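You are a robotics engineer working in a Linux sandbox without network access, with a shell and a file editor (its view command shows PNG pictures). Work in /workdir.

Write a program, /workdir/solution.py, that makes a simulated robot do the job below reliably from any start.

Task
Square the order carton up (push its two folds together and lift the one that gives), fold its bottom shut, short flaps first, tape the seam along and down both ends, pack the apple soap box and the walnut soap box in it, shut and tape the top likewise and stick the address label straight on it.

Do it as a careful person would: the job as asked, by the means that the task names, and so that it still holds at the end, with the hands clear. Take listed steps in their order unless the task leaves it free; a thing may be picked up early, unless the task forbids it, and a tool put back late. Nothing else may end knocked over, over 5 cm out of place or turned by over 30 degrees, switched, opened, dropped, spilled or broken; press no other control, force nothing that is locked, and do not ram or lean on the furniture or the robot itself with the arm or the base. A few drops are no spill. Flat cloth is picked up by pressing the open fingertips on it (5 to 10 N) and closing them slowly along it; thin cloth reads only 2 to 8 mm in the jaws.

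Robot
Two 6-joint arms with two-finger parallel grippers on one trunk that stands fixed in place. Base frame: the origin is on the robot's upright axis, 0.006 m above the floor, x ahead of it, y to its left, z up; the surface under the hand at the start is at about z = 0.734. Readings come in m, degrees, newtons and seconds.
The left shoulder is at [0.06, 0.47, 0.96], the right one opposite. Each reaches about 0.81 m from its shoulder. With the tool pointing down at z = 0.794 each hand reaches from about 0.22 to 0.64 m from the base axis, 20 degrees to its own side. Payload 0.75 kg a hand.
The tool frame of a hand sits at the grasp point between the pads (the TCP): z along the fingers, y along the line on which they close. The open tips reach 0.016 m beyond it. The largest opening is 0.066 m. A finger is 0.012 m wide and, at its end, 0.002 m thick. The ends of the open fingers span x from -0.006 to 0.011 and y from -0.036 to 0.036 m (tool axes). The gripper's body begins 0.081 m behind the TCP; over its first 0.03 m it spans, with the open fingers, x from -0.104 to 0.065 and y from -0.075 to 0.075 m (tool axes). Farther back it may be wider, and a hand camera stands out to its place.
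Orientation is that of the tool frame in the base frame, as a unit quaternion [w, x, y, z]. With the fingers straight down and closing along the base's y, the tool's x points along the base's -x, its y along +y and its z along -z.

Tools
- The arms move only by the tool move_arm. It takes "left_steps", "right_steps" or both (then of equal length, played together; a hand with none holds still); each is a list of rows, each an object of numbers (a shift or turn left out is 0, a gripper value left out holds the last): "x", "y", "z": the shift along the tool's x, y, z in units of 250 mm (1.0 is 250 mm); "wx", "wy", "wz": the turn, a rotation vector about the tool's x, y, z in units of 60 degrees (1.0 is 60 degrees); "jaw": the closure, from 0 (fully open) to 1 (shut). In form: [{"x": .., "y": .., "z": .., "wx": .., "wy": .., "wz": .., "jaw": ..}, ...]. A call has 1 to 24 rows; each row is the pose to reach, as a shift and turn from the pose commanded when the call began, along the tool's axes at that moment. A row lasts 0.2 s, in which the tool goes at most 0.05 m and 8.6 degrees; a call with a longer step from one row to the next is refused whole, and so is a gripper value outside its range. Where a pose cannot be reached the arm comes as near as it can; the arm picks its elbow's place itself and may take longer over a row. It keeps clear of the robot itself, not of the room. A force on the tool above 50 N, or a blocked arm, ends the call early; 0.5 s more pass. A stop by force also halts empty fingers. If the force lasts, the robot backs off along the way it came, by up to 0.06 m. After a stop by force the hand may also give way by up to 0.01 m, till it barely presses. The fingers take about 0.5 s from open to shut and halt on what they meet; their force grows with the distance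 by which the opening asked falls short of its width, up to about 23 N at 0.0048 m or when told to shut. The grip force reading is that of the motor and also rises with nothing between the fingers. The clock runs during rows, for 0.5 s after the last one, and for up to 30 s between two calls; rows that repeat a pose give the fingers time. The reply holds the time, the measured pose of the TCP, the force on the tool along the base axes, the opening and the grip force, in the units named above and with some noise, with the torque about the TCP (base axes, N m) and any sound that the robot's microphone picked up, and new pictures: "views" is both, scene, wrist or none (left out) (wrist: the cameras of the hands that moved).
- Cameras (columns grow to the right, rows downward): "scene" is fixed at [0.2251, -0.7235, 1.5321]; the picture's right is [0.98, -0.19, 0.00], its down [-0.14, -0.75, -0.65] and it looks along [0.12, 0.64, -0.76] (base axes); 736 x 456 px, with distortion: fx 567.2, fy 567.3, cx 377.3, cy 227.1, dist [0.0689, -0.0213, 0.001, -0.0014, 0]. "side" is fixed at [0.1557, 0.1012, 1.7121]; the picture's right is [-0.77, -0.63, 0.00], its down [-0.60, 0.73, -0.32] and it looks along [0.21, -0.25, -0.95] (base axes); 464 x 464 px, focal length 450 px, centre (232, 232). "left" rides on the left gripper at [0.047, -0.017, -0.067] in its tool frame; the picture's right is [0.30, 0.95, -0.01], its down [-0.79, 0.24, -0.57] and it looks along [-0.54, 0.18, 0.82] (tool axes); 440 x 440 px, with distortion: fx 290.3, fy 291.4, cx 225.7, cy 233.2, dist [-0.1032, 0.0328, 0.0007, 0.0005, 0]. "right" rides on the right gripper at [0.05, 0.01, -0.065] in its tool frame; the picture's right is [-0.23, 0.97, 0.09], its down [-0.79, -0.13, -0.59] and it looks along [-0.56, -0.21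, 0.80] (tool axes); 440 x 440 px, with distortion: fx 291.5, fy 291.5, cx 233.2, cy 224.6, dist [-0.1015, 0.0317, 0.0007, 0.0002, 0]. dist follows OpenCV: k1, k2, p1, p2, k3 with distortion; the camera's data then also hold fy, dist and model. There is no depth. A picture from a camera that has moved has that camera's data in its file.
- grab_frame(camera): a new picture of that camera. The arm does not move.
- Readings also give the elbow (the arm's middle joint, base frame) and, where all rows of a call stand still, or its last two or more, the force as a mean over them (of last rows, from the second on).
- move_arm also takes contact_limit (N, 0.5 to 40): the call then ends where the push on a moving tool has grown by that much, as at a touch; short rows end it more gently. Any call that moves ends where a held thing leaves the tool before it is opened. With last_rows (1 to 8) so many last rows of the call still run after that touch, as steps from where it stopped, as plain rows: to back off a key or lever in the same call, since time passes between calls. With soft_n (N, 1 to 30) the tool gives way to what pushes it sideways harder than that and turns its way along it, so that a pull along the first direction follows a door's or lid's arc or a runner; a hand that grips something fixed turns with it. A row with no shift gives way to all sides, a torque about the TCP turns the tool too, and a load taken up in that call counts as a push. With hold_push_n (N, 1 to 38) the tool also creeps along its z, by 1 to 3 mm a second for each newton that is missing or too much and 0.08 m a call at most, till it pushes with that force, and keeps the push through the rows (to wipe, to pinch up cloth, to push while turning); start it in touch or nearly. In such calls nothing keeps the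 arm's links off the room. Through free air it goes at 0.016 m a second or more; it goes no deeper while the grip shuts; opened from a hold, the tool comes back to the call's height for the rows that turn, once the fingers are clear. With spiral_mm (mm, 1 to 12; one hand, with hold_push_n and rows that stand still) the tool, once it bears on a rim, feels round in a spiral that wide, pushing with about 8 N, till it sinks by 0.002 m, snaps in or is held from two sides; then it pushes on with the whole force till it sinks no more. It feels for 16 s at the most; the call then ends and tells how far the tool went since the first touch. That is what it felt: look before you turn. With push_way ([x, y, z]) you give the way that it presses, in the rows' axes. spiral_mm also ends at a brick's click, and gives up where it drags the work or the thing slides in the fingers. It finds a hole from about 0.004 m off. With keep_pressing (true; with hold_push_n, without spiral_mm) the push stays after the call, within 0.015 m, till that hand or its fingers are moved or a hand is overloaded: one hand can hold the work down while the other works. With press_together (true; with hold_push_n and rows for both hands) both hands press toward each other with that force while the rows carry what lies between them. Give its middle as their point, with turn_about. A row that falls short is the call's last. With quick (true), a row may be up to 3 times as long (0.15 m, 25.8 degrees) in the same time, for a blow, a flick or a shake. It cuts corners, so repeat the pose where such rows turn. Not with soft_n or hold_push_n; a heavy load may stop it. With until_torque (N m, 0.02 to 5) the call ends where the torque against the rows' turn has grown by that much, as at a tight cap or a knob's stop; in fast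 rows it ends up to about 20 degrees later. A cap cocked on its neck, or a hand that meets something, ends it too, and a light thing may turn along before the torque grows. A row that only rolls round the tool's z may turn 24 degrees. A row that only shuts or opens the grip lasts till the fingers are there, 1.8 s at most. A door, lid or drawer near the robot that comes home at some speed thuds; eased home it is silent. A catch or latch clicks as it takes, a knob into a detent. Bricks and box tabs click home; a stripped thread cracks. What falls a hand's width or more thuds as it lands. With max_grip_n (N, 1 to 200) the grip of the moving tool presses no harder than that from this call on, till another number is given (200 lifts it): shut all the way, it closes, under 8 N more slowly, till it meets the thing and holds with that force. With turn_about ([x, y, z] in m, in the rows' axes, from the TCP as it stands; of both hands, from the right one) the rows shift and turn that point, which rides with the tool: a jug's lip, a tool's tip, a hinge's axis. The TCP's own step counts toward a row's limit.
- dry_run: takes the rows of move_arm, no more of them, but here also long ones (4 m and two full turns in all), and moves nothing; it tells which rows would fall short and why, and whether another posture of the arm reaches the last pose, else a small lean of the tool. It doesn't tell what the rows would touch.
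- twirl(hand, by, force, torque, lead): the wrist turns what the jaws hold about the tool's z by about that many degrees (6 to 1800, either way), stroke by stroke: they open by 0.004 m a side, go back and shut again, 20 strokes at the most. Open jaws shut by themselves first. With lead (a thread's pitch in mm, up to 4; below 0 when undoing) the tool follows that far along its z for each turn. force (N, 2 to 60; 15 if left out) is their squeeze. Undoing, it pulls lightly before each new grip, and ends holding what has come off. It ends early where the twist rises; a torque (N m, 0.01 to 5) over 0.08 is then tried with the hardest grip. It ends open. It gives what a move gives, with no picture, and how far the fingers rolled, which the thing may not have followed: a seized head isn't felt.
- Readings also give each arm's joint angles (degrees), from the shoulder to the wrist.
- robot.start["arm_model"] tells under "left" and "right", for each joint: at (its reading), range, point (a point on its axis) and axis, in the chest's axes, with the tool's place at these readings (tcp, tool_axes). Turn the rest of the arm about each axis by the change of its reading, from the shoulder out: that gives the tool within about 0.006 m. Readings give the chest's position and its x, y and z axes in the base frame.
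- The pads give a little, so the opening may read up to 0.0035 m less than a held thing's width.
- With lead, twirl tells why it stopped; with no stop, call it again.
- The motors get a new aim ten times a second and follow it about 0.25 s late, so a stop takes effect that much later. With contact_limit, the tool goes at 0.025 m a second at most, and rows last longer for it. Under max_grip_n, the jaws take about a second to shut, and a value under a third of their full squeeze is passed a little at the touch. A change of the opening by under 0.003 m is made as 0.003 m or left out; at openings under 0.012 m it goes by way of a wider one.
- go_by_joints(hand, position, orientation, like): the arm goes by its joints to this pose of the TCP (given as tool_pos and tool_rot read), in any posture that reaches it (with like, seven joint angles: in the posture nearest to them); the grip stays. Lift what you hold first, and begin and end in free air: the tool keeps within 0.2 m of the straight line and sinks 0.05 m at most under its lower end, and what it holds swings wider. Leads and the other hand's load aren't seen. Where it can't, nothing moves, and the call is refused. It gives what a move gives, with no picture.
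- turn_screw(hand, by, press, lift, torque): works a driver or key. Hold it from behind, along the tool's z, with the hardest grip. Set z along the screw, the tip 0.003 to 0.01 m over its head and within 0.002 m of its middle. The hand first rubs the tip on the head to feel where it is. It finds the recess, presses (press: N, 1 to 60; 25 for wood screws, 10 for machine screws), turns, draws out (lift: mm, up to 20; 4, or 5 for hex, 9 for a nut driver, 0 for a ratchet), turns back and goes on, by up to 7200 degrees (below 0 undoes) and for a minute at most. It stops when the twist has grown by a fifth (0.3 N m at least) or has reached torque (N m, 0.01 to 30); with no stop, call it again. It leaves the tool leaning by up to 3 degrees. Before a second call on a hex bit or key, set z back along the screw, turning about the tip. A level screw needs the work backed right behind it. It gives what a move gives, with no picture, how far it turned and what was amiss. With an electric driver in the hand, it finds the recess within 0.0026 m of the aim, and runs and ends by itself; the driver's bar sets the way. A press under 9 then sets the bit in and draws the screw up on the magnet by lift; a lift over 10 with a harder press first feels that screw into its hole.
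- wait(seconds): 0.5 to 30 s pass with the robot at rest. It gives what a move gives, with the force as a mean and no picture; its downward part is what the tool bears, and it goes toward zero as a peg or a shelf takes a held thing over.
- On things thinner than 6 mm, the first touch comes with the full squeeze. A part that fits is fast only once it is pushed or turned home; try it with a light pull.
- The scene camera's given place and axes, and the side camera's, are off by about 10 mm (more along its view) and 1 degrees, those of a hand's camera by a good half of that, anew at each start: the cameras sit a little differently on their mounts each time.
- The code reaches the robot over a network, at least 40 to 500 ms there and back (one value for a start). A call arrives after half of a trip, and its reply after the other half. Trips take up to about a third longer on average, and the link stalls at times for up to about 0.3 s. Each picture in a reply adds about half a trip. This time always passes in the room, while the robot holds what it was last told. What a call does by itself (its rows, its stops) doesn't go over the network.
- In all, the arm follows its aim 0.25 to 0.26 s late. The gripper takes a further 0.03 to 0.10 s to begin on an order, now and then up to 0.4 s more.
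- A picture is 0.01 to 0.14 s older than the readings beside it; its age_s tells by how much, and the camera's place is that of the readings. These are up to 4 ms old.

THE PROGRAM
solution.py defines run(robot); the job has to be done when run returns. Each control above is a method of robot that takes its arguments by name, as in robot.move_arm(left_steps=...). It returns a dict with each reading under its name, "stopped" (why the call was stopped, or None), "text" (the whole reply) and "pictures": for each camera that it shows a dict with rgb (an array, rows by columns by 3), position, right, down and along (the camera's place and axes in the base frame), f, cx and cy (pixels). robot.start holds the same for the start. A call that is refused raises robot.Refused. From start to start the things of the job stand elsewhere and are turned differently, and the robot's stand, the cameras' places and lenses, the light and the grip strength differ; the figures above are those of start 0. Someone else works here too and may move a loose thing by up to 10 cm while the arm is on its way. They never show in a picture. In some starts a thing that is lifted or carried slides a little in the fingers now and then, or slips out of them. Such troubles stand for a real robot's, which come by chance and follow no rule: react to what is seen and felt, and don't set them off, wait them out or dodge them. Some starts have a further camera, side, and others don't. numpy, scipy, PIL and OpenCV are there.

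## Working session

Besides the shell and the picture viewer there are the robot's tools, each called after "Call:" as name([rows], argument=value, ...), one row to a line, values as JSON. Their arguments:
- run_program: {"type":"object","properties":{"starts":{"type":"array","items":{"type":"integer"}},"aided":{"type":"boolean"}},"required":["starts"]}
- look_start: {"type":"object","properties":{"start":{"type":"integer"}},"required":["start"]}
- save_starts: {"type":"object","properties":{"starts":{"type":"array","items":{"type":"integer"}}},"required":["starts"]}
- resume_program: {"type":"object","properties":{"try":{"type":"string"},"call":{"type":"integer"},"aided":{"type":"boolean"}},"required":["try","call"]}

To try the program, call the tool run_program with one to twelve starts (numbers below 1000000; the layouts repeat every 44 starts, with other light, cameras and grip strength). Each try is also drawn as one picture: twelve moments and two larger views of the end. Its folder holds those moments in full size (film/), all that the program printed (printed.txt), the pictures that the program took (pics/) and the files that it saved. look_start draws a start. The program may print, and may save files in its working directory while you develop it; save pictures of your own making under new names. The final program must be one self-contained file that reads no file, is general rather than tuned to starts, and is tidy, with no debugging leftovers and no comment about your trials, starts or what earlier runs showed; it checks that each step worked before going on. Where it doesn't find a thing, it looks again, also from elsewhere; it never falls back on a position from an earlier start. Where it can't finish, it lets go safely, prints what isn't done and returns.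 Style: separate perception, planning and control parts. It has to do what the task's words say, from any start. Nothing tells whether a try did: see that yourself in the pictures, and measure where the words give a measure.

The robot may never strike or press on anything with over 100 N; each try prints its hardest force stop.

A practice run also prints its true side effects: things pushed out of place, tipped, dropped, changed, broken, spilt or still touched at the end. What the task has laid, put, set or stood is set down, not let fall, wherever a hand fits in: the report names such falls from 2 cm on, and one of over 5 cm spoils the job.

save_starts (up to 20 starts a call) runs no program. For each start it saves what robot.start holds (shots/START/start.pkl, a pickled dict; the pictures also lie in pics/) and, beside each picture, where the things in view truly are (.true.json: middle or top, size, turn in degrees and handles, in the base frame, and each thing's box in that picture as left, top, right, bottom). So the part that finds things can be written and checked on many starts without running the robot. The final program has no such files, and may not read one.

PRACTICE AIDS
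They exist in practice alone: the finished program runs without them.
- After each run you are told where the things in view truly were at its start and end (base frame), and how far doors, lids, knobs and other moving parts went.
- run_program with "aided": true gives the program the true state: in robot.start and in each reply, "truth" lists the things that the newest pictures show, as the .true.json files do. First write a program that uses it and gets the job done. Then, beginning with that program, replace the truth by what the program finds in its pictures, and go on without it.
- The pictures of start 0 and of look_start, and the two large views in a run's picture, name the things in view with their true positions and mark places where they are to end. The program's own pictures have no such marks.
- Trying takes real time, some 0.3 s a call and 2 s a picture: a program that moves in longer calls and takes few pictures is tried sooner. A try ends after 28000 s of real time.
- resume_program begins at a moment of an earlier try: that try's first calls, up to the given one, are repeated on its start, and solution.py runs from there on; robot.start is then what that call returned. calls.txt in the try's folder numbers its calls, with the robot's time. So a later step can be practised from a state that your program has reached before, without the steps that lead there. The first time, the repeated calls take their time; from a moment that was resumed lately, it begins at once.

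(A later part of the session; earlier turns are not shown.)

```bash
cd /workdir && cat src/68_places.py src/85_steps.py
```

```text
# ======================================================================================
# Planning: where things are to be
# ======================================================================================

LOOSE = ("gun", *Soap.tints)
WORK_AREA = Boxes.spanning((0.2, 0.54, -0.27, 0.15, 0, 0.19), (0.2, 0.48, -0.38, 0.23, 0, 0.04))


def room_from(thing, zones):
    return min(thing.solids().clearance(zone, 0.07).min() for zone in zones)


def squaring_places(planner, carton):
    """Places for the flat carton, the most promising first."""
    needs = Boxes.spanning((-0.2, -0.11, -0.08, 0.03, 0, 0.1), (0.26, 0.35, -0.04, 0.04, 0, 0.15), (-0.13, 0.26, -0.13, 0.13, 0, 0.15))
    goals = [carton.changed(x=x, y=y, yaw=yaw) for x, y, yaw in product(np.arange(0.3, 0.5, 0.02), np.arange(-0.26, 0.05, 0.02), (-87, -78))]
    T, furniture = np.array([goal.T for goal in goals]), planner.furniture(["carton"])
    costs = sum(weight * (0.02 - needs[k:k + 1].at(T).clearance(furniture, 0.02)) for k, weight in enumerate((15, 40, 60)))
    costs += 25 * np.maximum(np.linalg.norm((T @ [-LENGTH / 2, 0, 0, 1])[:, :2] - Arm("left").shoulder[:2], axis=1) - 0.6, 0)
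    costs += [3 * apart(goal, carton) + 200 * max(0.07 - planner.on_table(goal.walls()[:, :3, 3]), 0) for goal in goals]
    return [carton] + [goals[k] for k in np.argsort(costs)[:50]]


def can_stand_up(planner, carton, shift=0.0):
    """Can the carton be stood up when it lies squared, and so much farther to the left?"""
    lying = carton.moved(-shift * carton.T[:3, 0]).changed(corner=carton.corner if carton.corner > 60 else 85)
    goals = [Carton(lying.x, lying.y + far, lying.yaw + 180 + turn, lying.table) for far, turn in ((0, 0), (0.04, 5))]
    return bool(planner.best_on("carton", lying, goal=goals, **STANDING_UP))


def shoving_plan(planner, carton):
    """A motion that brings the lying carton to where it can be stood up, if there is one."""
    helpful = (far for far in sorted(np.arange(-0.07, 0.22, 0.02), key=abs) if all(can_stand_up(planner, carton, far + off) for off in (-0.01, 0.01)))
    return next(filter(None, (planner.best_on("carton", carton, far=[far], **SHOVING) for far in helpful)), None)


def squaring_plan(planner, carton):
    """The motions that slide the flat carton to a good place, if need be, and square it up there. Where one slide
    doesn't do, it is just a slide toward such a place."""
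    def slide(goal):
        return planner.best_on("carton", carton, goal=[goal], **SLIDING)

    def afterward(goal):
        """The cost of standing the carton up, which squaring will have drawn some centimetres to the right."""
        return next((cost for cost, shifts in ((0, (-0.06, -0.025)), (0.8, (-0.01, 0.01)), (1.5, (0.04, 0.06)), (3, (-0.07, -0.05)))
                     if all(can_stand_up(planner, goal, shift) for shift in shifts)), 6)

    plans, good = {}, []
    for goal in squaring_places(planner, carton):
        motions = [planner.best_on("carton", goal.moved(off * Y), **SQUARING) for off in (-0.004, 0.012)]
        if all(motions) and goal is not carton:
            good.append(goal)
            motions.insert(0, slide(goal))
        if all(motions):
            plans[motions[-2].cost + motions[-1].cost + 1.6 * (goal is not carton) + afterward(goal.moved(0 * X, -3))] = motions
        if len(good) == 16 or min(plans, default=np.inf) < (6.4, 8, 8, 11)[min(len(good), 3)]:
            break
    if plans:
        return plans[min(plans)]
    for part, goal in product((0.5, 0.25), good[:4]):
        motion = slide(carton.moved(part * (goal.place - carton.place), part * (goal.yaw - carton.yaw)))
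        if motion:
            return [motion]
    raise Trouble("no place to square the carton up")


def well_placed(planner, name, thing, zones, margin):
    """Is a loose thing clear of the zones and the work area, and can it be taken from there when it is needed?"""
    area = WORK_AREA.at(pose([thing.table * UP]))
    taking = dict(TAKING_GUN, lean=[42]) if name == "gun" else TAKING_SOAP
    return room_from(thing, (area, *zones)) > margin and bool(planner.keeping_clear(area[:1]).best_on(name, thing, margin, **taking))


def free_places(planner, name):
    """Places on the table for a loose thing, the nearest first."""
    thing, furniture = planner.things[name], planner.furniture([name])
    if name == "gun":
        places = [thing.moved(by, turn) for *by, turn in product(spread(0.12, 0.02), np.arange(-0.16, 0.03, 0.02), spread(30, 15))]
    else:
        places = [thing.changed(x=x, y=y, yaw=thing.yaw + turn)
                  for x, y, turn in product(np.arange(0.28, 0.58, 0.04), np.arange(0.07, 0.4, 0.04), spread(90, 45))]
    for place in sorted(places, key=partial(apart, thing)):
        if room_from(place, [furniture]) > 0.025 and planner.on_table(apply(place.T, place.hold)) > 0.055:
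            yield place.changed(cost=2 * apart(thing, place))


def close_to(thing):
    places = [thing.moved(by, turn) for *by, turn in product(spread(0.015, 0.015), spread(0.015, 0.015), spread(10, 10))]
    return [place.changed(cost=30 * apart(thing, place)) for place in places]


def moving_plan(planner, name, goals):
    """A motion that brings a loose thing to one of the goals, if there is one. The tape gun stays on the table."""
    thing, goals, skill = planner.things[name], list(goals), MOVING_GUN if name == "gun" else MOVING_SOAP
    for hand in skill["hand"]:
        grasps = planner.feasible(planner.options(name, thing, **dict(skill, hand=[hand], goal=[thing])), (name, *HANDS))
        for grasp in sorted(grasps, key=lambda grasp: grasp.cost)[:6]:
            choices = dict(only(grasp.choice), goal=goals, height=skill["height"] + [0.045, 0.09] * (name != "gun"))
            motion = planner.best_on(name, thing, make=moving, **choices)
            if motion:
                return motion
    return None


def tidying_plans(planner, zones):
    """Gives names of loose things that are not well placed, with motions, or None, that would help: first those that
    bring them to a good place, then those that bring or drag them to where the left hand has room to take them."""
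    def in_the_open(soap):
        return planner.on_table(soap.place) > 0.05 and planner.best_on(name, soap, 0.012, goal=[soap], **MOVING_SOAP_PLAINLY)

    astray = [name for name, thing in planner.things.items() if name in LOOSE and not well_placed(planner, name, thing, zones, 0.01)]
    soaps = {name: planner.things[name] for name in astray if name != "gun"}
    for name in sorted(astray, key=lambda name: -planner.things[name].y):
        good = (place for place in free_places(planner, name) if well_placed(planner, name, place, zones, 0.024))
        yield name, moving_plan(planner, name, islice(good, 0, 48, 3))
    for name, soap in soaps.items():
        nearer = (place for place in free_places(planner, name) if (place.place - soap.place) @ heading(140) > 0.05)
        yield name, moving_plan(planner, name, islice(filter(in_the_open, nearer), 16))
    for (name, soap), far in product(soaps.items(), (0.03, 0.06, 0.1, 0.15)):
        goals = list(filter(in_the_open, (soap.moved(far * heading(way)) for way in range(0, 360, 20))))
        yield name, planner.best_on(name, soap, goal=goals, **DRAGGING)


def flipped(carton):
    return Carton(carton.x, carton.y, carton.yaw, carton.table).changed(below=90.0, corner=180 - carton.corner)


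def flipping_in_place(carton, **how):
    return handling(carton, goal=flipped(carton), **how)


class Station:
    """A place for the carton at which certain motions can be done. It lies round about x, y and the seam's azimuth."""

    def __init__(self, x, y, azimuth, *skills):
        self.usual, self.skills = np.array([x, y, azimuth]), skills

    def cost(self, planner, carton, skills=None):
        planner, total = planner.given(carton=carton), 0.0
        for skill in skills or self.skills:
            name = "feeder" if skill is TAKING_LABEL else "carton"
            motion = planner.best_on(name, planner.things[name], **skill)
            if not motion:
                return np.inf
            total += motion.cost
        return total

    def find(self, planner, carton, after, way):
        """The best place to which the carton can be brought this way, or else one part of the way to it; after is its
        shape from then on."""
        offsets = np.array(list(product(spread(0.1, 0.025), spread(0.075, 0.025), spread(16, 8))))
        now, furniture = np.r_[carton.middle[:2, 3], azimuth(seam_of(carton)[1])], planner.furniture(["carton"])

        def goal(k, part=1.0):
            return after.changed(**dict(zip(("x", "y", "yaw"), now + part * (self.usual + offsets[k] - now))))

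        @lru_cache(None)
        def roughly(k):
            there = goal(k)
            room, inside = there.solids().clearance(furniture, 0.05), planner.on_table(there.walls()[:, :3, 3])
            aside = np.cross(heading((there.yaw + now[2]) / 2), there.place - carton.place) @ UP * (after is carton)
            cost = np.linalg.norm(offsets[k] / (0.06, 0.04, 14)) + 30 * (0.05 - room) + 60 * max(0.025 - inside, 0) + 30 * abs(aside)
            return np.inf if room < 0.012 or inside < -0.025 else cost

        @lru_cache(None)
        def closely(k):
            cost = roughly(k) + (roughly(k) < np.inf and 0.5 * self.cost(planner, goal(k)))
            os.environ.get("WHY") and D("  station", goal(k).place[:2], goal(k).yaw, cost, WHYST(self, planner, carton, goal(k), way))  #D
            return cost

        for part in (1.0, 0.6, 0.3, 0.0):
            places = (k for k in sorted(range(len(offsets)), key=roughly)[:60] if closely(k) < np.inf)
            costs = ((closely(k) + 0.5 * self.cost(planner, carton, [dict(way, goal=[goal(k, part)])]), k) for k in places)
            found = list(islice((entry for entry in costs if entry[0] < np.inf), 3))
            if found:
                return goal(min(found)[1], part)
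        raise Trouble("no place to work on the carton")


FOLDING_STATION = Station(0.39, -0.05, 112, FOLDING[SHORT])
TAPING_STATION = Station(0.42, -0.095, 138, dict(TAPING, held=[HeldGun(49)], first=[90], last=[28]), HOLDING_ASTRIDE, HOLDING_ASIDE)
SHUTTING_STATION = Station(*TAPING_STATION.usual, *TAPING_STATION.skills, *(FOLDING[flap,] for flap in LONG))
FLIPPING_STATION = Station(0.39, -0.055, 100, dict(LIFTING, make=flipping_in_place, turn=(180, -180)))
PACKING_STATION = Station(0.37, -0.02, 108, *(dict(PACKING, hand=["left"], slot=[slot]) for slot in (-1, 1)))
LABEL_STATION = Station(0.38, -0.13, 140, TAKING_LABEL, *(dict(LAYING_LABEL, grip=[label_grip(-50, roll)]) for roll in (1, -1)))


class Job(Worker):
    """The steps of the job. Each looks, plans, acts and checks what came of it."""

    gun_home = held = None  # where the tape gun lay at first, and how it sits in the hand
    pinch = None  # how the fingers sit on the label

    def steps(self):
        return [("find the things", self.survey),
                ("make room", self.make_room),
                ("square the carton up", self.square),
                ("stand it bottom up", self.stand_up),
                ("fold the bottom's short flaps", partial(self.fold, SHORT)),
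                ("shut and tape the bottom", self.shut),
                ("put the tape gun back", self.put_gun_back),
                ("turn the carton over", self.turn_over),
                ("pack the apple soap box", partial(self.pack, "apple", -1)),
                ("pack the walnut soap box", partial(self.pack, "walnut", 1)),
                ("fold the top's short flaps", partial(self.fold, SHORT)),
                ("shut and tape the top", self.shut),
                ("put the tape gun back", self.put_gun_back),
                ("lay the label on the carton", self.lay_label),
                ("press the label on", self.press_label),
                ("leave the tape gun as it lay", self.restore_gun)]

    def recover(self):
        """After a step has gone wrong: bring the hands clear, see anew how everything stands, and tidy up."""
        self.let_go()
        if self.planner.table_edge is not None:
            self.things["carton"] = with_flaps_found(self.track("carton"), SHORT + LONG, self.views)
            for name in set(self.things) - {"carton", "leaflet"}:
                if name in Soap.tints and self.things["carton"].below and self.packed(name):
                    del self.things[name]
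                else:
                    self.track(name)
            self.tidy()

    def shift(self, name, plan):
        """Push, drag or carry a thing as planned."""
        self.park(*set(HANDS) - set(plan.hands))
        motion, hand = self.reach(f"move the {name}", name, plan.make, **only(plan.choice)), plan.hands[0]
        if name == "gun":
            self.gun_home = self.gun_home or self.things["gun"]
        self.arms.play(motion, 0)
        self.arms.true_up(plan.hands)
        if plan.make is moving:
            self.take_hold(hand, name)
        self.arms.play(motion, 1)
        ST(*plan.hands)  #D
        if plan.make is moving:
            self.arms.release(hand, motion.keys[-1].gap[0])
        else:
            self.arms.catch_up(plan.hands)
            ST(*plan.hands)  #D
        self.arms.play(motion, 2)
        self.track_after(name, motion)

    def tidy(self, *motions):
        """Put the loose things where they are to hand, and out of the way of the work and of these motions."""
        zones = [self.planner.swept(motion) for motion in motions]
        for _ in range(8):
            name, plan = next(((name, plan) for name, plan in tidying_plans(self.planner, zones) if plan), (None, None))
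            if not plan:
                break
            self.shift(name, plan)
        D("astray", [name for name in LOOSE if name in self.things and not well_placed(self.planner, name, self.things[name], zones, 0.01)].__repr__())  #D
        self.park(*HANDS)

    def make_room(self):
        for _ in range(6):
            motions = squaring_plan(self.planner.without(*LOOSE), self.things["carton"])
            D("plan", [m.cost for m in motions], motions[-1].keys[0].work.T[0, :2, 3], azimuth(motions[-1].keys[0].work.T[0, :3, 0]))  #D
            self.tidy(*motions)
            if motions[0].make is squaring:
                return
            self.shift("carton", motions[0])
        raise Trouble("the flat carton doesn't get to where it can be squared up")

    def square(self):
        raised = 0.0
        for _ in range(6):
            carton = self.things["carton"]
            if carton.corner > 66:
                return
            flat = carton.corner < 10
            if flat and not self.planner.best_on("carton", carton, **SQUARING):
                self.make_room()
            motion = self.reach("square the carton up", "carton", raised=[raised if flat else -0.005], **SQUARING)
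            self.arms.play(motion, 0)
            self.arms.true_up(HANDS, 0.0008)
            self.arms.play(motion, 1)
            wider = self.arms.spread()
            D("-- wider", wider); ST(); self.look(); TR()  #D
            raised += 0.002 * np.sign(wider)
            if flat and not -0.009 < wider < 0.013:  # the pad has slid over the carton, or has lifted all of it
                self.arms.play(motion, 1, back=True)
                self.arms.play(self.arms.here(HANDS).to(force=0, rows=3).by(np.outer([-0.02, 0.02], carton.T[:3, 0]), step=0.007).by(0.05 * UP))
                self.track("carton", *HANDS, corner=10)
                continue
            self.arms.play(motion, 2)
            self.arms.wait(6)
            D("-- over"); ST(); self.look(); TR()  #D
            self.arms.play(motion, 3)
            self.track_after("carton", motion, corner=80)
            TR(); CK("sq%d" % _)  #D
        raise Trouble("the carton doesn't stay open")

    def move_carton(self, station, after, way):
        goal = station.find(self.planner, self.things["carton"], after, way)
        motion = self.reach("move the carton", "carton", goal=[goal], **way)
        for phase in range(4):
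            self.arms.play(motion, phase)
            D("  spread", self.arms.spread())  #D
            if self.arms.spread() < -0.02:
                raise Trouble("the carton is not between the hands")
        self.arms.play(motion, 4)
        self.things["carton"] = goal
        self.track("carton", *HANDS)

    def bring(self, station):
        for _ in range(4):
            carton = self.things["carton"]
            if station.cost(self.planner, carton) < np.inf:
                return
            self.move_carton(station, carton, PUSHING)
        raise Trouble("the carton doesn't get to where it is needed")

    def stand_up(self):
        if isinstance(self.things["carton"], LyingCarton):
            for _ in range(3):
                carton = self.things["carton"]
                plan = not can_stand_up(self.planner, carton) and shoving_plan(self.planner, carton)
                if not plan:
                    break
                self.shift("carton", plan)
            self.move_carton(FOLDING_STATION, Carton(0, 0, 0, carton.table), STANDING_UP)

    def turn_over(self):
        if not self.things["carton"].below:
            self.bring(FLIPPING_STATION)
            self.move_carton(PACKING_STATION, flipped(self.things["carton"]), dict(LIFTING, turn=(180, -180)))

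    def hard_enough(self, motion):
        """A folding motion that has begun, with as much force as the creases turn out to need."""
        hard, choice = 1.0, motion.choice
        while self.arms.spread() > 0.004 + 0.003 * len(choice["flaps"]):
            hard += 0.3
            if hard > 2:
                self.arms.play(motion, 0, 1, back=True)
                raise Trouble("a flap doesn't give")
            motion = folding(self.things["carton"], hard=hard, **choice)
            self.arms.play(motion.end_of(1))
            D("  harder", hard, self.arms.spread())  #D
        return motion

    def fold(self, flaps):
        """Fold the short flaps in together, or the long ones in turn."""
        station, rest, enough = (FOLDING_STATION, 90, 81) if flaps == SHORT else (SHUTTING_STATION, 54, 42)
        for _ in range(6):
            standing = tuple(flap for flap in flaps if self.things["carton"].flaps[flap] < enough)[:1 + (flaps == SHORT)]
            if not standing:
                return
            self.bring(station)
            motion = self.reach("fold the flaps", "carton", **FOLDING[standing])
            self.arms.play(motion, 0)
            self.arms.true_up(HANDS)
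            self.arms.play(motion, 1)
            ST(); self.look(); TR(); D("  spread", self.arms.spread())  #D
            motion = self.hard_enough(motion)
            self.arms.play(motion, 2)
            self.arms.wait(4)
            ST(); self.look(); TR()  #D
            self.arms.play(motion, 3)
            self.things["carton"] = self.things["carton"].folded(standing, rest)
            self.things["carton"] = with_flaps_found(self.track("carton", *HANDS), flaps, self.views)
            D("flaps", self.things["carton"].flaps); TR()  #D
        raise Trouble("the flaps don't stay folded")

    def measure_gun(self):
        """The left hand looks how the tape gun sits in the right one."""
        held, ahead = self.held.changed(tool=self.arms.pose("right")), seam_of(self.things["carton"])[1]
        for _ in range(3):
            views = [self.look_at("left", apply(held.T, Gun.roll), (0.25, 0.34), 0.15, unit(-ahead - 0.75 * held.T[:3, 2] - 0.7 * UP))] + self.look()
            found = max((refine(other, views, (9, 6, 4, 2, 1.3, 1), y=0.005, aside=0.003) for other in turned(held.moved((0, 0), 14), 21, 7)),
                        key=lambda other: evidence(other, views))
            D("held", found.x, found.y, found.yaw, found.aside, [np.round(agreement(found, [v]), 2) for v in views], resemblance(found, views)); DRAW("held", views, found)  #D
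            if "red tape gun" in PX.fresh: D("  true middle", (apply(inverse(found.T), PX.truth["red tape gun"]["centre"]) * 1e3 - 29 * UP).round())  #D
            if convincing(found, views, tinted=0):
                self.held = found.changed(tool=np.eye(4), x=found.x - 0.003)  # it creeps out of the fingers a little
                self.arms.load["right"] = self.held.solids()
                return
        raise Trouble("the tape gun doesn't sit right in the hand")

    def stroke(self, *without):
        strokes = alternatives(carton=[self.things["carton"]], held=[self.held], pull=[1.2], **TAPING)
        return self.planner.choose("tape the seam", strokes, ["carton", *without], margin=0)

    def put_gun_back(self):
        self.let_go()
        self.track("gun")

    def restore_gun(self):
        for _ in range(3):
            gun = self.things["gun"]
            if np.linalg.norm(gun.place - self.gun_home.place) < 0.032 and abs(wrap(gun.yaw - self.gun_home.yaw)) < 20:
                return self.park("right")
            plan = moving_plan(self.planner, "gun", close_to(self.gun_home))
            if plan:
                self.shift("gun", plan)
        raise Trouble("the tape gun doesn't get back to its place")

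    def stick(self, stroke):
        """Begin the taping stroke, and again with more force, till the tape is heard to unwind."""
        for firm in (5.5, 6.3, 7.0):
            stroke.choice["firm"], self.arms.heard = firm, ""
            motion = taping(**stroke.choice)
            self.arms.start(motion)
            self.arms.play(motion, 0)
            if "rip" in self.arms.heard:
                return
        raise Trouble("the tape doesn't stick")

    def roll(self, stroke, *phases):
        """Play phases of the taping stroke. Where the roller falls behind, give it more room at an edge, or else pull harder."""
        for phase in phases:
            self.arms.heard, caught = "", False
            for attempt in range(5):
                motion = taping(**stroke.choice)
                keys = [key for key in motion.keys if key.phase == phase]
                self.arms.play(motion if not attempt or phase == 4 and caught else motion.end_of(phase), phase)
                before, wanted, now = (apply(T @ inverse(self.held.grip), Gun.roller) for T in (keys[-2].T[0], keys[-1].T[0], self.arms.pose("right")))
                behind = (wanted - now) @ unit(wanted - before)
                top, a = seam_of(self.things["carton"]); D("  roller", phase, (np.array([a, UP, np.cross(UP, a)]) @ (now - top) * 1e3).round(), "behind", behind, "pull", stroke.choice["pull"])  #D
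                if behind < 0.005:
                    break
                caught = behind > {1: 0.008, 2: np.inf, 3: 0.008, 4: 0.03}[phase]
                self.held.x -= 0.004 * caught
                stroke.choice["pull"] += 0.3 if caught else min(100 * behind, 1.5)
            else:
                raise Trouble("the tape gun's roller doesn't get on")
            if "snap" in self.arms.heard and phase in (2, 3) or "rip" not in self.arms.heard:
                raise Trouble("the tape doesn't run off in one piece")

    def tape(self):
        """With the gun at the far end, the left hand shuts the flaps; it makes way when the tape holds them."""
        self.approach(self.stroke())
        self.arms.true_up(["right"])
        self.measure_gun()
        astride = self.reach("hold the flaps down", "carton", **HOLDING_ASTRIDE)
        self.arms.play(astride, 0)
        self.things["carton"] = self.things["carton"].folded()
        carton = self.track("carton", "left")
        stroke = self.stroke("left")
        beside = self.planner.keeping_clear(self.planner.swept(stroke, work=False))
        aside = beside.choose("hold the carton", alternatives(carton=[carton], **HOLDING_ASIDE), ["carton", "right"], margin=0)
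        self.stick(stroke)
        self.roll(stroke, 1, 2)
        self.look("left"); TR()  #D
        self.arms.play(astride, 1)
        self.approach(aside)
        self.arms.true_up(["left"])
        self.arms.play(aside, 0)
        self.roll(stroke, 3, 4)
        self.things["carton"] = carton.folded().changed(taped=True)
        self.arms.play(stroke, 5)
        self.arms.play(stroke, 6)
        self.arms.play(aside, 1)

    def shut(self):
        if self.things["carton"].taped:
            return
        self.fold(LONG)
        self.bring(TAPING_STATION)
        self.park("left")
        CK("long%d" % STEP[0])  #D
        self.take("gun", **TAKING_GUN)
        _, gun, grip = self.carried["right"]
        self.gun_home, self.held = self.gun_home or gun, HeldGun(np.degrees(np.arcsin(grip[0, 2])))
        self.tape()

    def packed(self, name):
        """Look into the carton from above: does this soap box lie in it?"""
        carton = self.things["carton"]
        return lies_in(carton, Soap.tints[name], self.look_at("left", carton.place, (0.3, 0.36), 0.04))

    def pack(self, name, slot):
        if name not in self.things:
            return
        self.bring(PACKING_STATION)
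        self.park("right")
        self.take(name, **TAKING_SOAP)
        self.look("left")  #D
        motion = self.reach("reach into the carton", "carton", hand=["left"], slot=[slot], **PACKING)
        self.arms.play(motion, 0)
        ST("left"); self.look("left"); TR()  #D
        soap = self.carried.pop("left")[1]
        self.arms.release("left")
        self.arms.play(motion, 1)
        if not self.packed(name):
            self.things[name] = soap
            raise Trouble(f"the {name} soap box is not in the carton")

    def take_label(self):
        self.track("carton")
        self.bring(LABEL_STATION)
        self.park("right")
        motion = self.reach("take the label", "feeder", **TAKING_LABEL)
        self.arms.play(motion, 0)
        self.arms.true_up(["left"])
        self.arms.grip("left")
        self.arms.play(motion, 1)
        self.pinch = label_grip(motion.choice["swing"], motion.choice["roll"])
        self.arms.carry("left", Label.local_solids.at(inverse(self.pinch) @ about(0 * X, X, -SAG) @ pose(Label.length / 2 * Y)), 0)

    def measure_label(self, bend):
        """The right hand looks how the label sits in the left one, which holds it at this slope."""
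        tool = self.arms.pose("left")
        T = self.arms.load["left"].at(tool).T[0]
        expected = Label(*T[:2, 3], azimuth(T[:3, 0]), T[2, 3]).changed(slope=bend + SAG)
        variants = [variant.changed(droop=droop) for variant in turned(expected, 24, 4) for droop in spread(8, 8)]
        for _ in range(3):
            views = [self.look_at("right", T[:3, 3], (0.2, 0.3), 0.15, unit(-T[:3, 2] - UP))] + self.look()
            label = locate(variants, views, (0.02, 0.02), 0.005, table=0.005, slope=6, droop=6)
            CMP("label", label, views)  #D
            if resemblance(label, views) > 0.4:
                self.pinch = inverse(label.changed(droop=0).T @ pose(-Label.length / 2 * Y, rotation(X, label.slope - bend))) @ tool
                return
        self.arms.release("left")
        raise Trouble("the label is not in the hand")

    def lay_label(self):
        """The right hand holds the label's far end down while the left fingers come off its glue."""
        if self.arms.free("left"):
            self.take_label()
        choice = self.reach("lay the label on the carton", "carton", grip=[self.pinch], **LAYING_LABEL).choice
        self.measure_label(choice["bend"])
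        carton = self.track("carton", "right")
        motion = laying_label(carton, **dict(choice, grip=self.pinch))
        self.arms.start(motion)
        self.arms.play(motion, 0)
        spots = [(0.045 * choice["way"], 0.04), (0.025 * choice["way"], 0.04)]
        press = self.planner.choose("hold the label down", alternatives(carton=[carton], hand=["right"], spots=[spots], **PRESSING), ["carton"])
        self.approach(press)
        self.arms.play(press, 0)
        self.arms.carry("left", Boxes(), 0)
        self.arms.play(motion, 1)
        self.arms.play(press, 1)

    def press_label(self):
        self.park("left")
        spots = [(way * along, gap) for way, gap in ((1, 0.018), (-1, 0.052)) for along in spread(0.048, 0.016)]
        self.arms.play(self.reach("press the label on", "carton", hand=["right"], spots=[spots], **PRESSING))
        top, ahead = seam_of(self.things["carton"])
        self.look_at("right", top, (0.24, 0.3), 0.1)
        carton = self.track("carton", "right")
        label = follow(Label(*top[:2], carton.yaw + 90, top[2]), self.views, wide=0)
        CMP("label", label, self.views)  #D
        self.park("right")
        if not convincing(label, self.views) or abs(wrap(label.yaw - carton.yaw, 90)) > 6:
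            raise Trouble("the label doesn't lie straight on the carton")
```

```bash
cd /workdir && cat src/60_planning.py src/65_skills.py
```

```text
# ======================================================================================
# Planning: motions, the choice among them, and ways through free air
# ======================================================================================

JOINT_COST = np.array([1.0, 1.0, 1.0, 0.6, 0.7, 0.6])
ROOM_WALLS = Boxes.spanning((0.82, 1, -1.2, 1, 0.5, 2), (-0.5, 1, 0.6, 0.8, 0.5, 2))


def headroom(q):
    """How many degrees the joints are from their limits and the arm from full stretch."""
    room = np.minimum((q - LIMITS[:, 0]).min(-1), (LIMITS[:, 1] - q).min(-1))
    return np.nan_to_num(np.minimum(np.degrees(room), np.degrees(q[..., 2]) - 24), nan=-99)


class Motion:
    """What one hand or both are to do, as a series of keys in one or more phases.

    A key holds, for each hand, its pose T, its opening and the force with which it pushes; the pace at which the key
    is approached (step and turn for a row, least number of rows); and work, the thing that is handled, as boxes.
    """

    def __init__(self, hands, T, gap, work=Boxes(), force=0.0, cost=0.0):
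        self.hands = (hands,) if isinstance(hands, str) else tuple(hands)
        self.keys, self.phase, self.cost, self.breadth = [], 0, cost, 0.0
        self.q, self.make, self.choice, self.grip, self.load, self.around = None, None, None, None, {}, Boxes()
        self.to(T, gap, force, work)

    def to(self, T=None, gap=None, force=None, work=None, step=0.02, turn=6, rows=1, carry=False):
        """Go on to a further key; what is left out stays as it was. With carry, the work moves with the first hand."""
        count, last = len(self.hands), self.keys[-1] if self.keys else None
        T = last.T if T is None else np.reshape(T, (count, 4, 4))
        gap = last.gap if gap is None else np.broadcast_to(gap, count)
        force = last.force if force is None else np.broadcast_to(force, (count, 3))
        work = last.work if work is None else work
        way = steps(last.T, T, 0.04, 20) if last else [T]
        for part, poses in zip(np.arange(1, len(way) + 1) / len(way), way):
            self.keys.append(SimpleNamespace(
                T=poses, gap=gap, force=force if part == 1 else last.force + part * (force - last.force), phase=self.phase,
                work=work.at(poses[0] @ inverse(last.T[0])) if carry else work, step=step, turn=turn, rows=rows))
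        return self

    def by(self, shift, **how):
        return self.to(shifted(self.keys[-1].T, shift), **how)

    def then(self):
        """Begin the next phase."""
        self.phase += 1
        return self

    def end_of(self, phase):
        """A motion that goes straight to where this phase ends."""
        other = copy.copy(self)
        other.keys = [key for key in self.keys if key.phase == phase][-1:]
        return other

    def series(self, name):
        return np.array([getattr(key, name) for key in self.keys])

    def gaps(self):
        """The openings, which are no narrower than what is held."""
        return np.maximum(self.series("gap"), self.breadth)

    def work(self):
        return Boxes(np.array([key.work.T for key in self.keys]), self.keys[0].work.half)


def alternatives(make, *things, **choices):
    """The motions that make gives for these things, for every combination of the choices."""
    for values in product(*choices.values()):
        choice = dict(zip(choices, values))
        motion = make(*things, **choice)
        if motion:
            motion.make, motion.choice = make, choice
            yield motion


def only(choice):
    """A choice that has been made, in the form of choices."""
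    return {name: [value] for name, value in choice.items()}


def path_over(nodes, free):
    """A free path from the first posture to the second by way of the others, whose links are checked only when needed."""
    def line(i, j):
        return np.linspace(nodes[i], nodes[j], int(np.degrees(np.linalg.norm(nodes[j] - nodes[i])) / 3) + 2)

    @lru_cache(None)
    def linked(i, j):
        return free(line(i, j)).all()

    cost = (((nodes[:, None] - nodes) * JOINT_COST) ** 2).sum(2) + 0.01
    for _ in range(150):
        onward, way = shortest_path(cost, "D", indices=1, return_predecessors=True)[1], [0]
        if onward[0] < 0:
            break
        while way[-1] != 1 and linked(way[-1], onward[way[-1]]):
            way.append(onward[way[-1]])
        if way[-1] == 1:
            path, i = [nodes[:1]], 0
            while i != 1:
                j = next(j for j in way[::-1] if linked(i, j))
                path, i = path + [line(i, j)[1:]], j
            return np.vstack(path)
        cost[way[-1], onward[way[-1]]] = cost[onward[way[-1]], way[-1]] = np.inf
    return None


class Planner:
    """Chooses among motions, and finds ways to them, that keep the arms clear of the room, the things and each other."""

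    def __init__(self, arms, things):
        self.arms, self.things = arms, things
        self.random = np.random.default_rng(0)
        self.table_edge = None

    def on_table(self, points):
        """How far all the points lie inside the table's edge."""
        return apply(inverse(self.table_edge), points)[..., 0].min()

    def furniture(self, without=()):
        return sum((thing.solids() for name, thing in self.things.items() if name not in without), STAND + ROOM_WALLS)

    def obstacles(self, moving, without=()):
        table = Boxes.spanning((0, 1, -1.2, 1, 0.5, self.things["carton"].table))
        return sum((self.arms.boxes(hand) for hand in HANDS if hand not in (*moving, *without)), self.furniture(without) + table)

    def postures(self, motion):
        """Choose how each wrist is bent. Gives the cost of that, which is infinite where the arm can't follow."""
        T, total = motion.series("T"), 0.0
        motion.q = []
        for k, hand in enumerate(motion.hands):
            both = [self.arms.models[hand].backward(T[:, k], flipped) for flipped in (False, True)]
            costs = [np.inf, np.inf]
            for flipped, q in enumerate(both):
                room, jump = headroom(q).min(), abs(np.diff(q, axis=0)).max(initial=0)
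                if room > 3 and jump < 0.9:
                    travel = np.linalg.norm((q[0] - self.arms.goal[hand]) * JOINT_COST)
                    costs[flipped] = 0.05 * max(15 - room, 0) + max(jump - 0.5, 0) + 0.15 * travel
            flipped = int(costs[1] < costs[0])
            motion.q.append(both[flipped])
            total += min(costs)
        return total

    def tightness(self, motion, obstacles, furniture, margin):
        """The cost of the narrow places on a motion, which is infinite where it would hit something."""
        gaps, count = motion.gaps(), len(motion.hands)
        work, load = motion.work(), {**self.arms.load, **motion.load}
        whole, bodies = ([self.arms.models[hand].boxes(motion.q[k], gaps[:, k], tips, load[hand] if tips or not len(work.half) else Boxes())
                          for k, hand in enumerate(motion.hands)] for tips in (True, False))
        room = min(min(bodies[k].clearance(obstacles).min(), whole[k].clearance(furniture + motion.around).min()) for k in range(count))
        if count == 2 and room > margin:
            room = min(room, whole[0].clearance(whole[1]).min() - 0.005)
        if room < margin:
            return np.inf
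        near = min(body.clearance(work, 0.02).min() for body in bodies)
        swept = work.clearance(furniture, 0.03)
        if near < 0 or swept.min() < min(0.008, swept[0] - 0.002):
            return np.inf
        return 40 * max(margin + 0.025 - room, 0) + 60 * max(0.012 - near, 0) + 40 * (0.03 - swept.min())

    def feasible(self, motions, without=(), margin=0.005, only_better=False):
        """The motions that can be done, with their costs completed; the things named don't count as obstacles."""
        obstacles = {hands: self.obstacles(hands, without) for hands in (HANDS[:1], HANDS[1:], HANDS)}
        furniture, best = self.furniture(without), np.inf
        for motion in sorted(motions, key=lambda motion: motion.cost):
            if motion.cost < best:
                motion.cost += self.postures(motion)
            if motion.cost < best:
                motion.cost += self.tightness(motion, obstacles[motion.hands], furniture, margin)
            if motion.cost < best:
                best = motion.cost if only_better else best
                yield motion

    def options(self, name, thing, make, **choices):
        """The alternatives of a motion. Where each hand has its styles, only the best of either hand are paired."""
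        if isinstance(choices.get("styles", [{}])[0], dict):
            yield from alternatives(make, thing, **choices)
            return
        styles = choices.pop("styles")
        for values in product(*choices.values()):
            choice, best = {key: [value] for key, value in zip(choices, values)}, []
            for hand in HANDS:
                alone = alternatives(make, thing, styles=[{hand: style} for style in styles] * all(best), **choice)
                best.append([motion.choice["styles"] for motion in sorted(self.feasible(alone, (name, *HANDS)), key=lambda m: m.cost)[:4]])
            yield from alternatives(make, thing, styles=[{**left, **right} for left, right in product(*best)], **choice)

    def best(self, motions, without=(), margin=0.005):
        return min(self.feasible(motions, without, margin, only_better=True), key=lambda motion: motion.cost, default=None)

    def best_on(self, name, thing, margin=0.005, **skill):
        """The best motion on a thing, if there is one, given that a hand that isn't needed is out of the way."""
        return self.best(self.options(name, thing, **skill), (name, *HANDS), margin)

    def choose(self, purpose, motions, without=(), margin=0.005):
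        motion = self.best(motions, without, margin)
        if not motion:
            raise Trouble("no way to " + purpose)
        return motion

    def swept(self, motion, work=True):
        """The space that arms and work take up, key by key."""
        arms = zip(motion.hands, motion.q, motion.gaps().T)
        return sum((self.arms.models[hand].boxes(q, gap, load=motion.load.get(hand, Boxes())) for hand, q, gap in arms),
                   motion.work() if work else Boxes())

    def given(self, **things):
        """A planner for which these things are there, or are so."""
        other = copy.copy(self)
        other.things = dict(self.things, **things)
        return other

    def without(self, *names):
        other = copy.copy(self)
        other.things = {name: thing for name, thing in self.things.items() if name not in names}
        return other

    def keeping_clear(self, zone):
        """A planner that also avoids a swept space."""
        boxes = Boxes(zone.T.reshape(-1, 4, 4), np.tile(zone.half, (len(zone.T), 1)))
        return self.given(zone=Thing(0, 0, 0, 0).changed(local_solids=boxes))

    def route(self, hand, goal, gap):
        """A path in joint space: straight if that is free, else over a random road map, with less margin if need be."""
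        model, obstacles = self.arms.models[hand], self.obstacles([hand])
        ends = np.array([self.arms.goal[hand], goal])

        def room(q):
            return model.boxes(q, gap, load=self.arms.load[hand]).clearance(obstacles)

        def free(q):
            away = np.linalg.norm((q[:, None] - ends) * JOINT_COST, axis=2)
            return room(q) >= np.minimum(margin, (room_at_ends - 0.003 + margin * away).min(1))

        room_at_ends = room(ends)
        for count, margin in ((0, 0.035), (200, 0.035), (500, 0.025), (800, 0.015)):
            along = np.clip(self.random.uniform(-0.5, 1.5, (count, 1)) + self.random.normal(0, 0.2, (count, 6)), 0, 1)
            aside = self.random.normal([0, -0.6, -0.1, 0, 0, 0], [0.5, 0.3, 0.35, 0.4, 0.5, 0.3], (count, 6)) * (0.8 + count / 700)
            lifts = pose(self.random.normal(UP, 0.5, (count // 6, 3)) * self.random.uniform(0.02, 0.3, (count // 6, 1)))
            nodes = np.vstack([ends[0] + (goal - ends[0]) * along + self.random.uniform(0, 1, (count, 1)) * aside,
                               *(model.backward(lifts @ model.forward(q), q[4] < -model.offsets[4]) for q in ends)])
            nodes = np.vstack([ends, nodes[headroom(nodes) > 4]])
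            path = path_over(nodes[free(nodes)], free)
            if path is not None:
                return path
        raise Trouble(f"no free way for the {hand} arm")

    def retreat(self, hand):
        """A short, straight motion that gains the hand as much room as it can."""
        T, model = self.arms.target(hand), self.arms.models[hand]
        ways = unit([-T[:3, 2], *product((-1, 0, 1), (-1, 0, 1), (0.2, 1, 3))])
        q = model.backward(shifted(T, np.multiply.outer((0.01, 0.03, 0.06), ways)), self.arms.flipped(hand))
        room = model.boxes(np.nan_to_num(q), self.arms.opening(hand), load=self.arms.load[hand]).clearance(self.obstacles([hand]))
        gains = np.where(headroom(q) > 0, room, -1).sum(0) + 0.005 * ways[:, 2]
        return self.arms.here(hand).by(0.06 * ways[gains.argmax()], step=0.008)

    def viewpoints(self, hand, mount, target, distances, slant=0.5, count=150, way=-UP):
        """Poses from which the hand's camera looks at the target, past its fingers and roughly this way."""
        for _ in range(count):
            sight = unit(self.random.normal(0, slant, 3) * [1, 1, 0] + way)
            camera = pose(target - sight * self.random.uniform(*distances), axes(sight, heading(self.random.uniform(0, 360))))
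            yield Motion(hand, camera @ pose(R=spin(0, -0.15)) @ inverse(mount), OPEN, cost=0.6 * np.linalg.norm(sight - way) / slant)


# ======================================================================================
# Planning: the motions of the job
# ======================================================================================

def tool_at(point, R, aside=0.0):
    """The tool's pose when the point lies at its fingertips, so far aside along its y."""
    return pose(point - R @ [0, aside, TIP], R)


def leaning(toward, degrees):
    """The direction of fingers that point down while the hand leans this way."""
    return -UP * cos(degrees) - toward * sin(degrees)


def backed(T, distance):
    return T @ pose(-distance * UP)


def moving(thing, hand, side, lean, goal, height, tilt=0, turn=0, along=0.0):
    """The fingers take a soap box, or the tape gun's handle, across its width, so far along from the usual place.

    The hand leans toward its shoulder; it may also tilt across, and stand turned against the thing, which then gives way.
    Phases: down to it; over to the goal; up again.
    """
    ahead, across = (axis * np.sign(axis @ (Arm(hand).shoulder - thing.place)) for axis in thing.T[:3, :2].T)
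    spot = apply(thing.T, thing.hold) + along * ahead
    grasp, twisted = tool_at(spot, axes(leaning(ahead, lean) - across * sin(tilt), side * across)), about(spot, UP, turn)
    there, pull = goal.T @ inverse(thing.T) @ grasp, thing.drag * unit(goal.place - thing.place + 1e-9)
    cost = goal.cost + 0.005 * abs(lean) + 0.05 * (abs(tilt) + abs(turn)) + 15 * abs(along) + 15 * height
    motion = Motion(hand, shifted(twisted @ grasp, 0.05 * UP), thing.gap, thing.solids(), cost=cost)
    motion.breadth = thing.breadth
    motion.to(twisted @ grasp, work=thing.solids().at(twisted), step=0.012).then().by(height * UP, gap=0, force=pull, step=0.012, carry=True)
    motion.to(shifted(there, height * UP), step=0.008 if thing.drag else 0.02, carry=True).to(there, force=0, step=0.008, carry=True)
    return motion.then().by(0.05 * UP, gap=thing.gap)


MOVING_GUN = dict(make=moving, hand=["right"], side=(1, -1), lean=(0, 15, 30, -15), tilt=(0, -10), height=[0.002])
MOVING_SOAP_PLAINLY = dict(make=moving, hand=["left"], side=(1, -1), lean=(0, 20, 35), height=[0.008])
MOVING_SOAP = dict(MOVING_SOAP_PLAINLY, hand=HANDS, lean=(0, 20, 35, 50, -25), tilt=(0, 10, -10, -20), turn=(0, 15, -15), along=(0, 0.022, -0.022))


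def dragging(soap, hand, lean, roll, goal):
    """Shut fingertips press on a soap box and draw it along the table to the goal. Phases: down; draw; off."""
    spot = soap.place + soap.size[2] * UP
    toward = level(Arm(hand).shoulder - spot)
    touch = tool_at(spot, axes(leaning(toward, lean), roll * toward))
    motion = Motion(hand, shifted(touch, 0.04 * UP), 0, soap.solids(), cost=goal.cost + 0.005 * abs(lean)).by(-0.03 * UP, step=0.012).then()
    motion.to(touch, step=0.005).to(force=2 * unit(goal.place - soap.place) - 8 * UP, rows=4)
    return motion.by(goal.place - soap.place, step=0.008, carry=True).then().to(force=0, rows=5).by(0.05 * UP)


DRAGGING = dict(make=dragging, hand=HANDS, lean=(-25, 0, 25, 48), roll=(1, -1))


def sliding(carton, styles, along, goal):
    """The outer pads take the flat carton between them by its folds, and bring it to the goal just clear of the table,
    on which a fingertip would jam.

    A hand's style is its lean outward, its tilt along the fold and its roll. Phases: down beside the folds; over; off.
    """
    touch, outward, cost = [], np.outer([Arm(hand).sign for hand in styles], carton.T[:3, 0]), goal.cost + 3 * abs(along)
    for (hand, (lean, tilt, roll)), out in zip(styles.items(), outward):
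        end, height, price = (-LENGTH / 2, 0.002, 0.01) if hand == "left" else (LENGTH / 2 + WIDTH, 0.006, 0.06)
        R = axes(leaning(out, lean), roll * out) @ rotation(Y, roll * Arm(hand).sign * tilt)
        touch.append(tool_at(apply(carton.T, (end, along, height + 0.004 * abs(sin(tilt)))), R, roll * OPEN / 2))
        cost += price * (lean - 16) + 0.015 * abs(tilt)
    motion = Motion(styles, shifted(touch, 0.009 * outward + 0.05 * UP), OPEN, carton.solids(), cost=cost).by(-0.046 * UP, step=0.01).then()
    motion.by(-0.004 * UP, rows=2).to(shifted(touch, -0.008 * carton.T[:3, 0]), rows=5).to(force=-6 * outward, rows=4)
    motion.by(0.012 * UP, step=0.003).to(shifted(goal.T @ inverse(carton.T) @ touch, 0.012 * UP), step=0.007, turn=2, carry=True)
    return motion.then().by(-0.009 * UP, step=0.003).to(force=0, rows=4).by(0.012 * outward + 0.003 * UP, rows=3).by(0.05 * UP)


SLIDING = dict(make=sliding, along=(0, -0.1, 0.1), styles=list(product((16, 30, 42), (0, -20, 20, 40), (1, -1))))


def squaring(carton, along, lean, swing, roll, raised=0.0):
    """The left fingertips stop the one fold while a pad of the right hand pushes the other toward it and lifts it.

    The pad pushes on the cut edge of the upper wall, where the flat carton gives. When the walls stand upright, the other
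    finger bears on top, so that the table holds the carton and the left hand can make way, and draws them far over:
    they spring back to about square. Phases: down beside the folds; push and lift a little; on to the end; ease off and go.
    """
    u, v = carton.T[:3, :2].T
    out, upright, widest = rotation(UP, swing) @ -u, 91, max(lean, 44 + 0.2 * swing)

    def key(corner, hard=1.0, clear=0.0, above=0.0, away=0 * UP, on_top=None):
        wider = np.interp(corner, (45, 85), (0, widest - lean))  # the left hand leans out, and moves in to gain room for it
        now = carton.moved((0.003 * wider - 0.005) * u).changed(corner=corner)
        stop = now.place + along * v - (LENGTH / 2 + 0.003) * u + (0.001 + above) * UP + away
        fold = now.place + along * v + (LENGTH / 2 + WIDTH * cos(corner) + clear) * u + (CARD + WIDTH * sin(corner) + above) * UP
        if on_top:
            tilt, gap = on_top
            right = tool_at(fold + CARD * UP - 0.052 * u, axes(leaning(u, tilt), -u), gap / 2)
            push, lift = (np.interp(corner, (upright, 100, 110, 135), newtons) for newtons in ((2, 0.5, 0, -0.5), (-15, -13, -8, -6)))
        else:
            gap = np.interp(corner, (40, 80), (OPEN, 0.054))
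            right = tool_at(fold + (0.0004 + raised) * UP, axes(leaning(u, 20), -u), -gap / 2)
            push = np.interp(corner + 2 * carton.corner, (14, 24, 34, 64), (16, 8, 5, 3))
            lift = np.interp(corner, (20, 30, 60), (2, 1, -0.5))
        down = np.interp(corner, (10, 30, 50), (8, 4, 0)) * (not above)
        return dict(T=[tool_at(stop, axes(leaning(out, lean + wider), roll * out)), right], gap=(0, gap), work=now.solids(),
                    force=[(0.6 * hard * push * u - down * UP) * (not away.any()), hard * (lift * UP - push * u)])

    motion = Motion(HANDS, **key(carton.corner, 0, 0.015, 0.05), cost=10 * abs(along) + 0.03 * abs(lean - 39) + 0.015 * swing)
    motion.to(**key(carton.corner, 0, 0.015, away=0.004 * UP), step=0.01).then().to(**key(carton.corner, 0, 0.015), rows=3)
    motion.to(**key(carton.corner, 0.25), rows=6).to(**key(carton.corner), rows=7)
    for corner in (5, 10, 20, 30, 40):
        motion.to(**key(max(corner, carton.corner)), step=0.005)
    motion.then()
    for corner in np.linspace(max(50, carton.corner), upright, 4):
        motion.to(**key(corner), step=0.008, turn=3)
    motion.to(**key(upright, 0.6, on_top=(4, 0.054)), rows=5).to(**key(upright, on_top=(4, OPEN)), rows=3)
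    for away, step in ((0.012 * (UP - u), 0.004), (0.16 * UP - 0.09 * u, 0.03)):
        motion.to(**key(upright, away=away, on_top=(0, OPEN)), step=step)
    for corner in np.linspace(upright, 138, 6):
        motion.to(**key(corner, away=away, on_top=(0, OPEN)), step=0.007)
    motion.then()
    for part in np.linspace(0.8, 0, 5):
        motion.to(**key(80 + 55 * part, 0.1 + 0.7 * part, away=away, on_top=(0, OPEN)), step=0.012)
    return motion.by([0 * UP, 0.06 * UP], force=0)


SQUARING = dict(make=squaring, along=(0, -0.03, 0.03), lean=(37, 30, 45), swing=(0, 20), roll=(1, -1))
```

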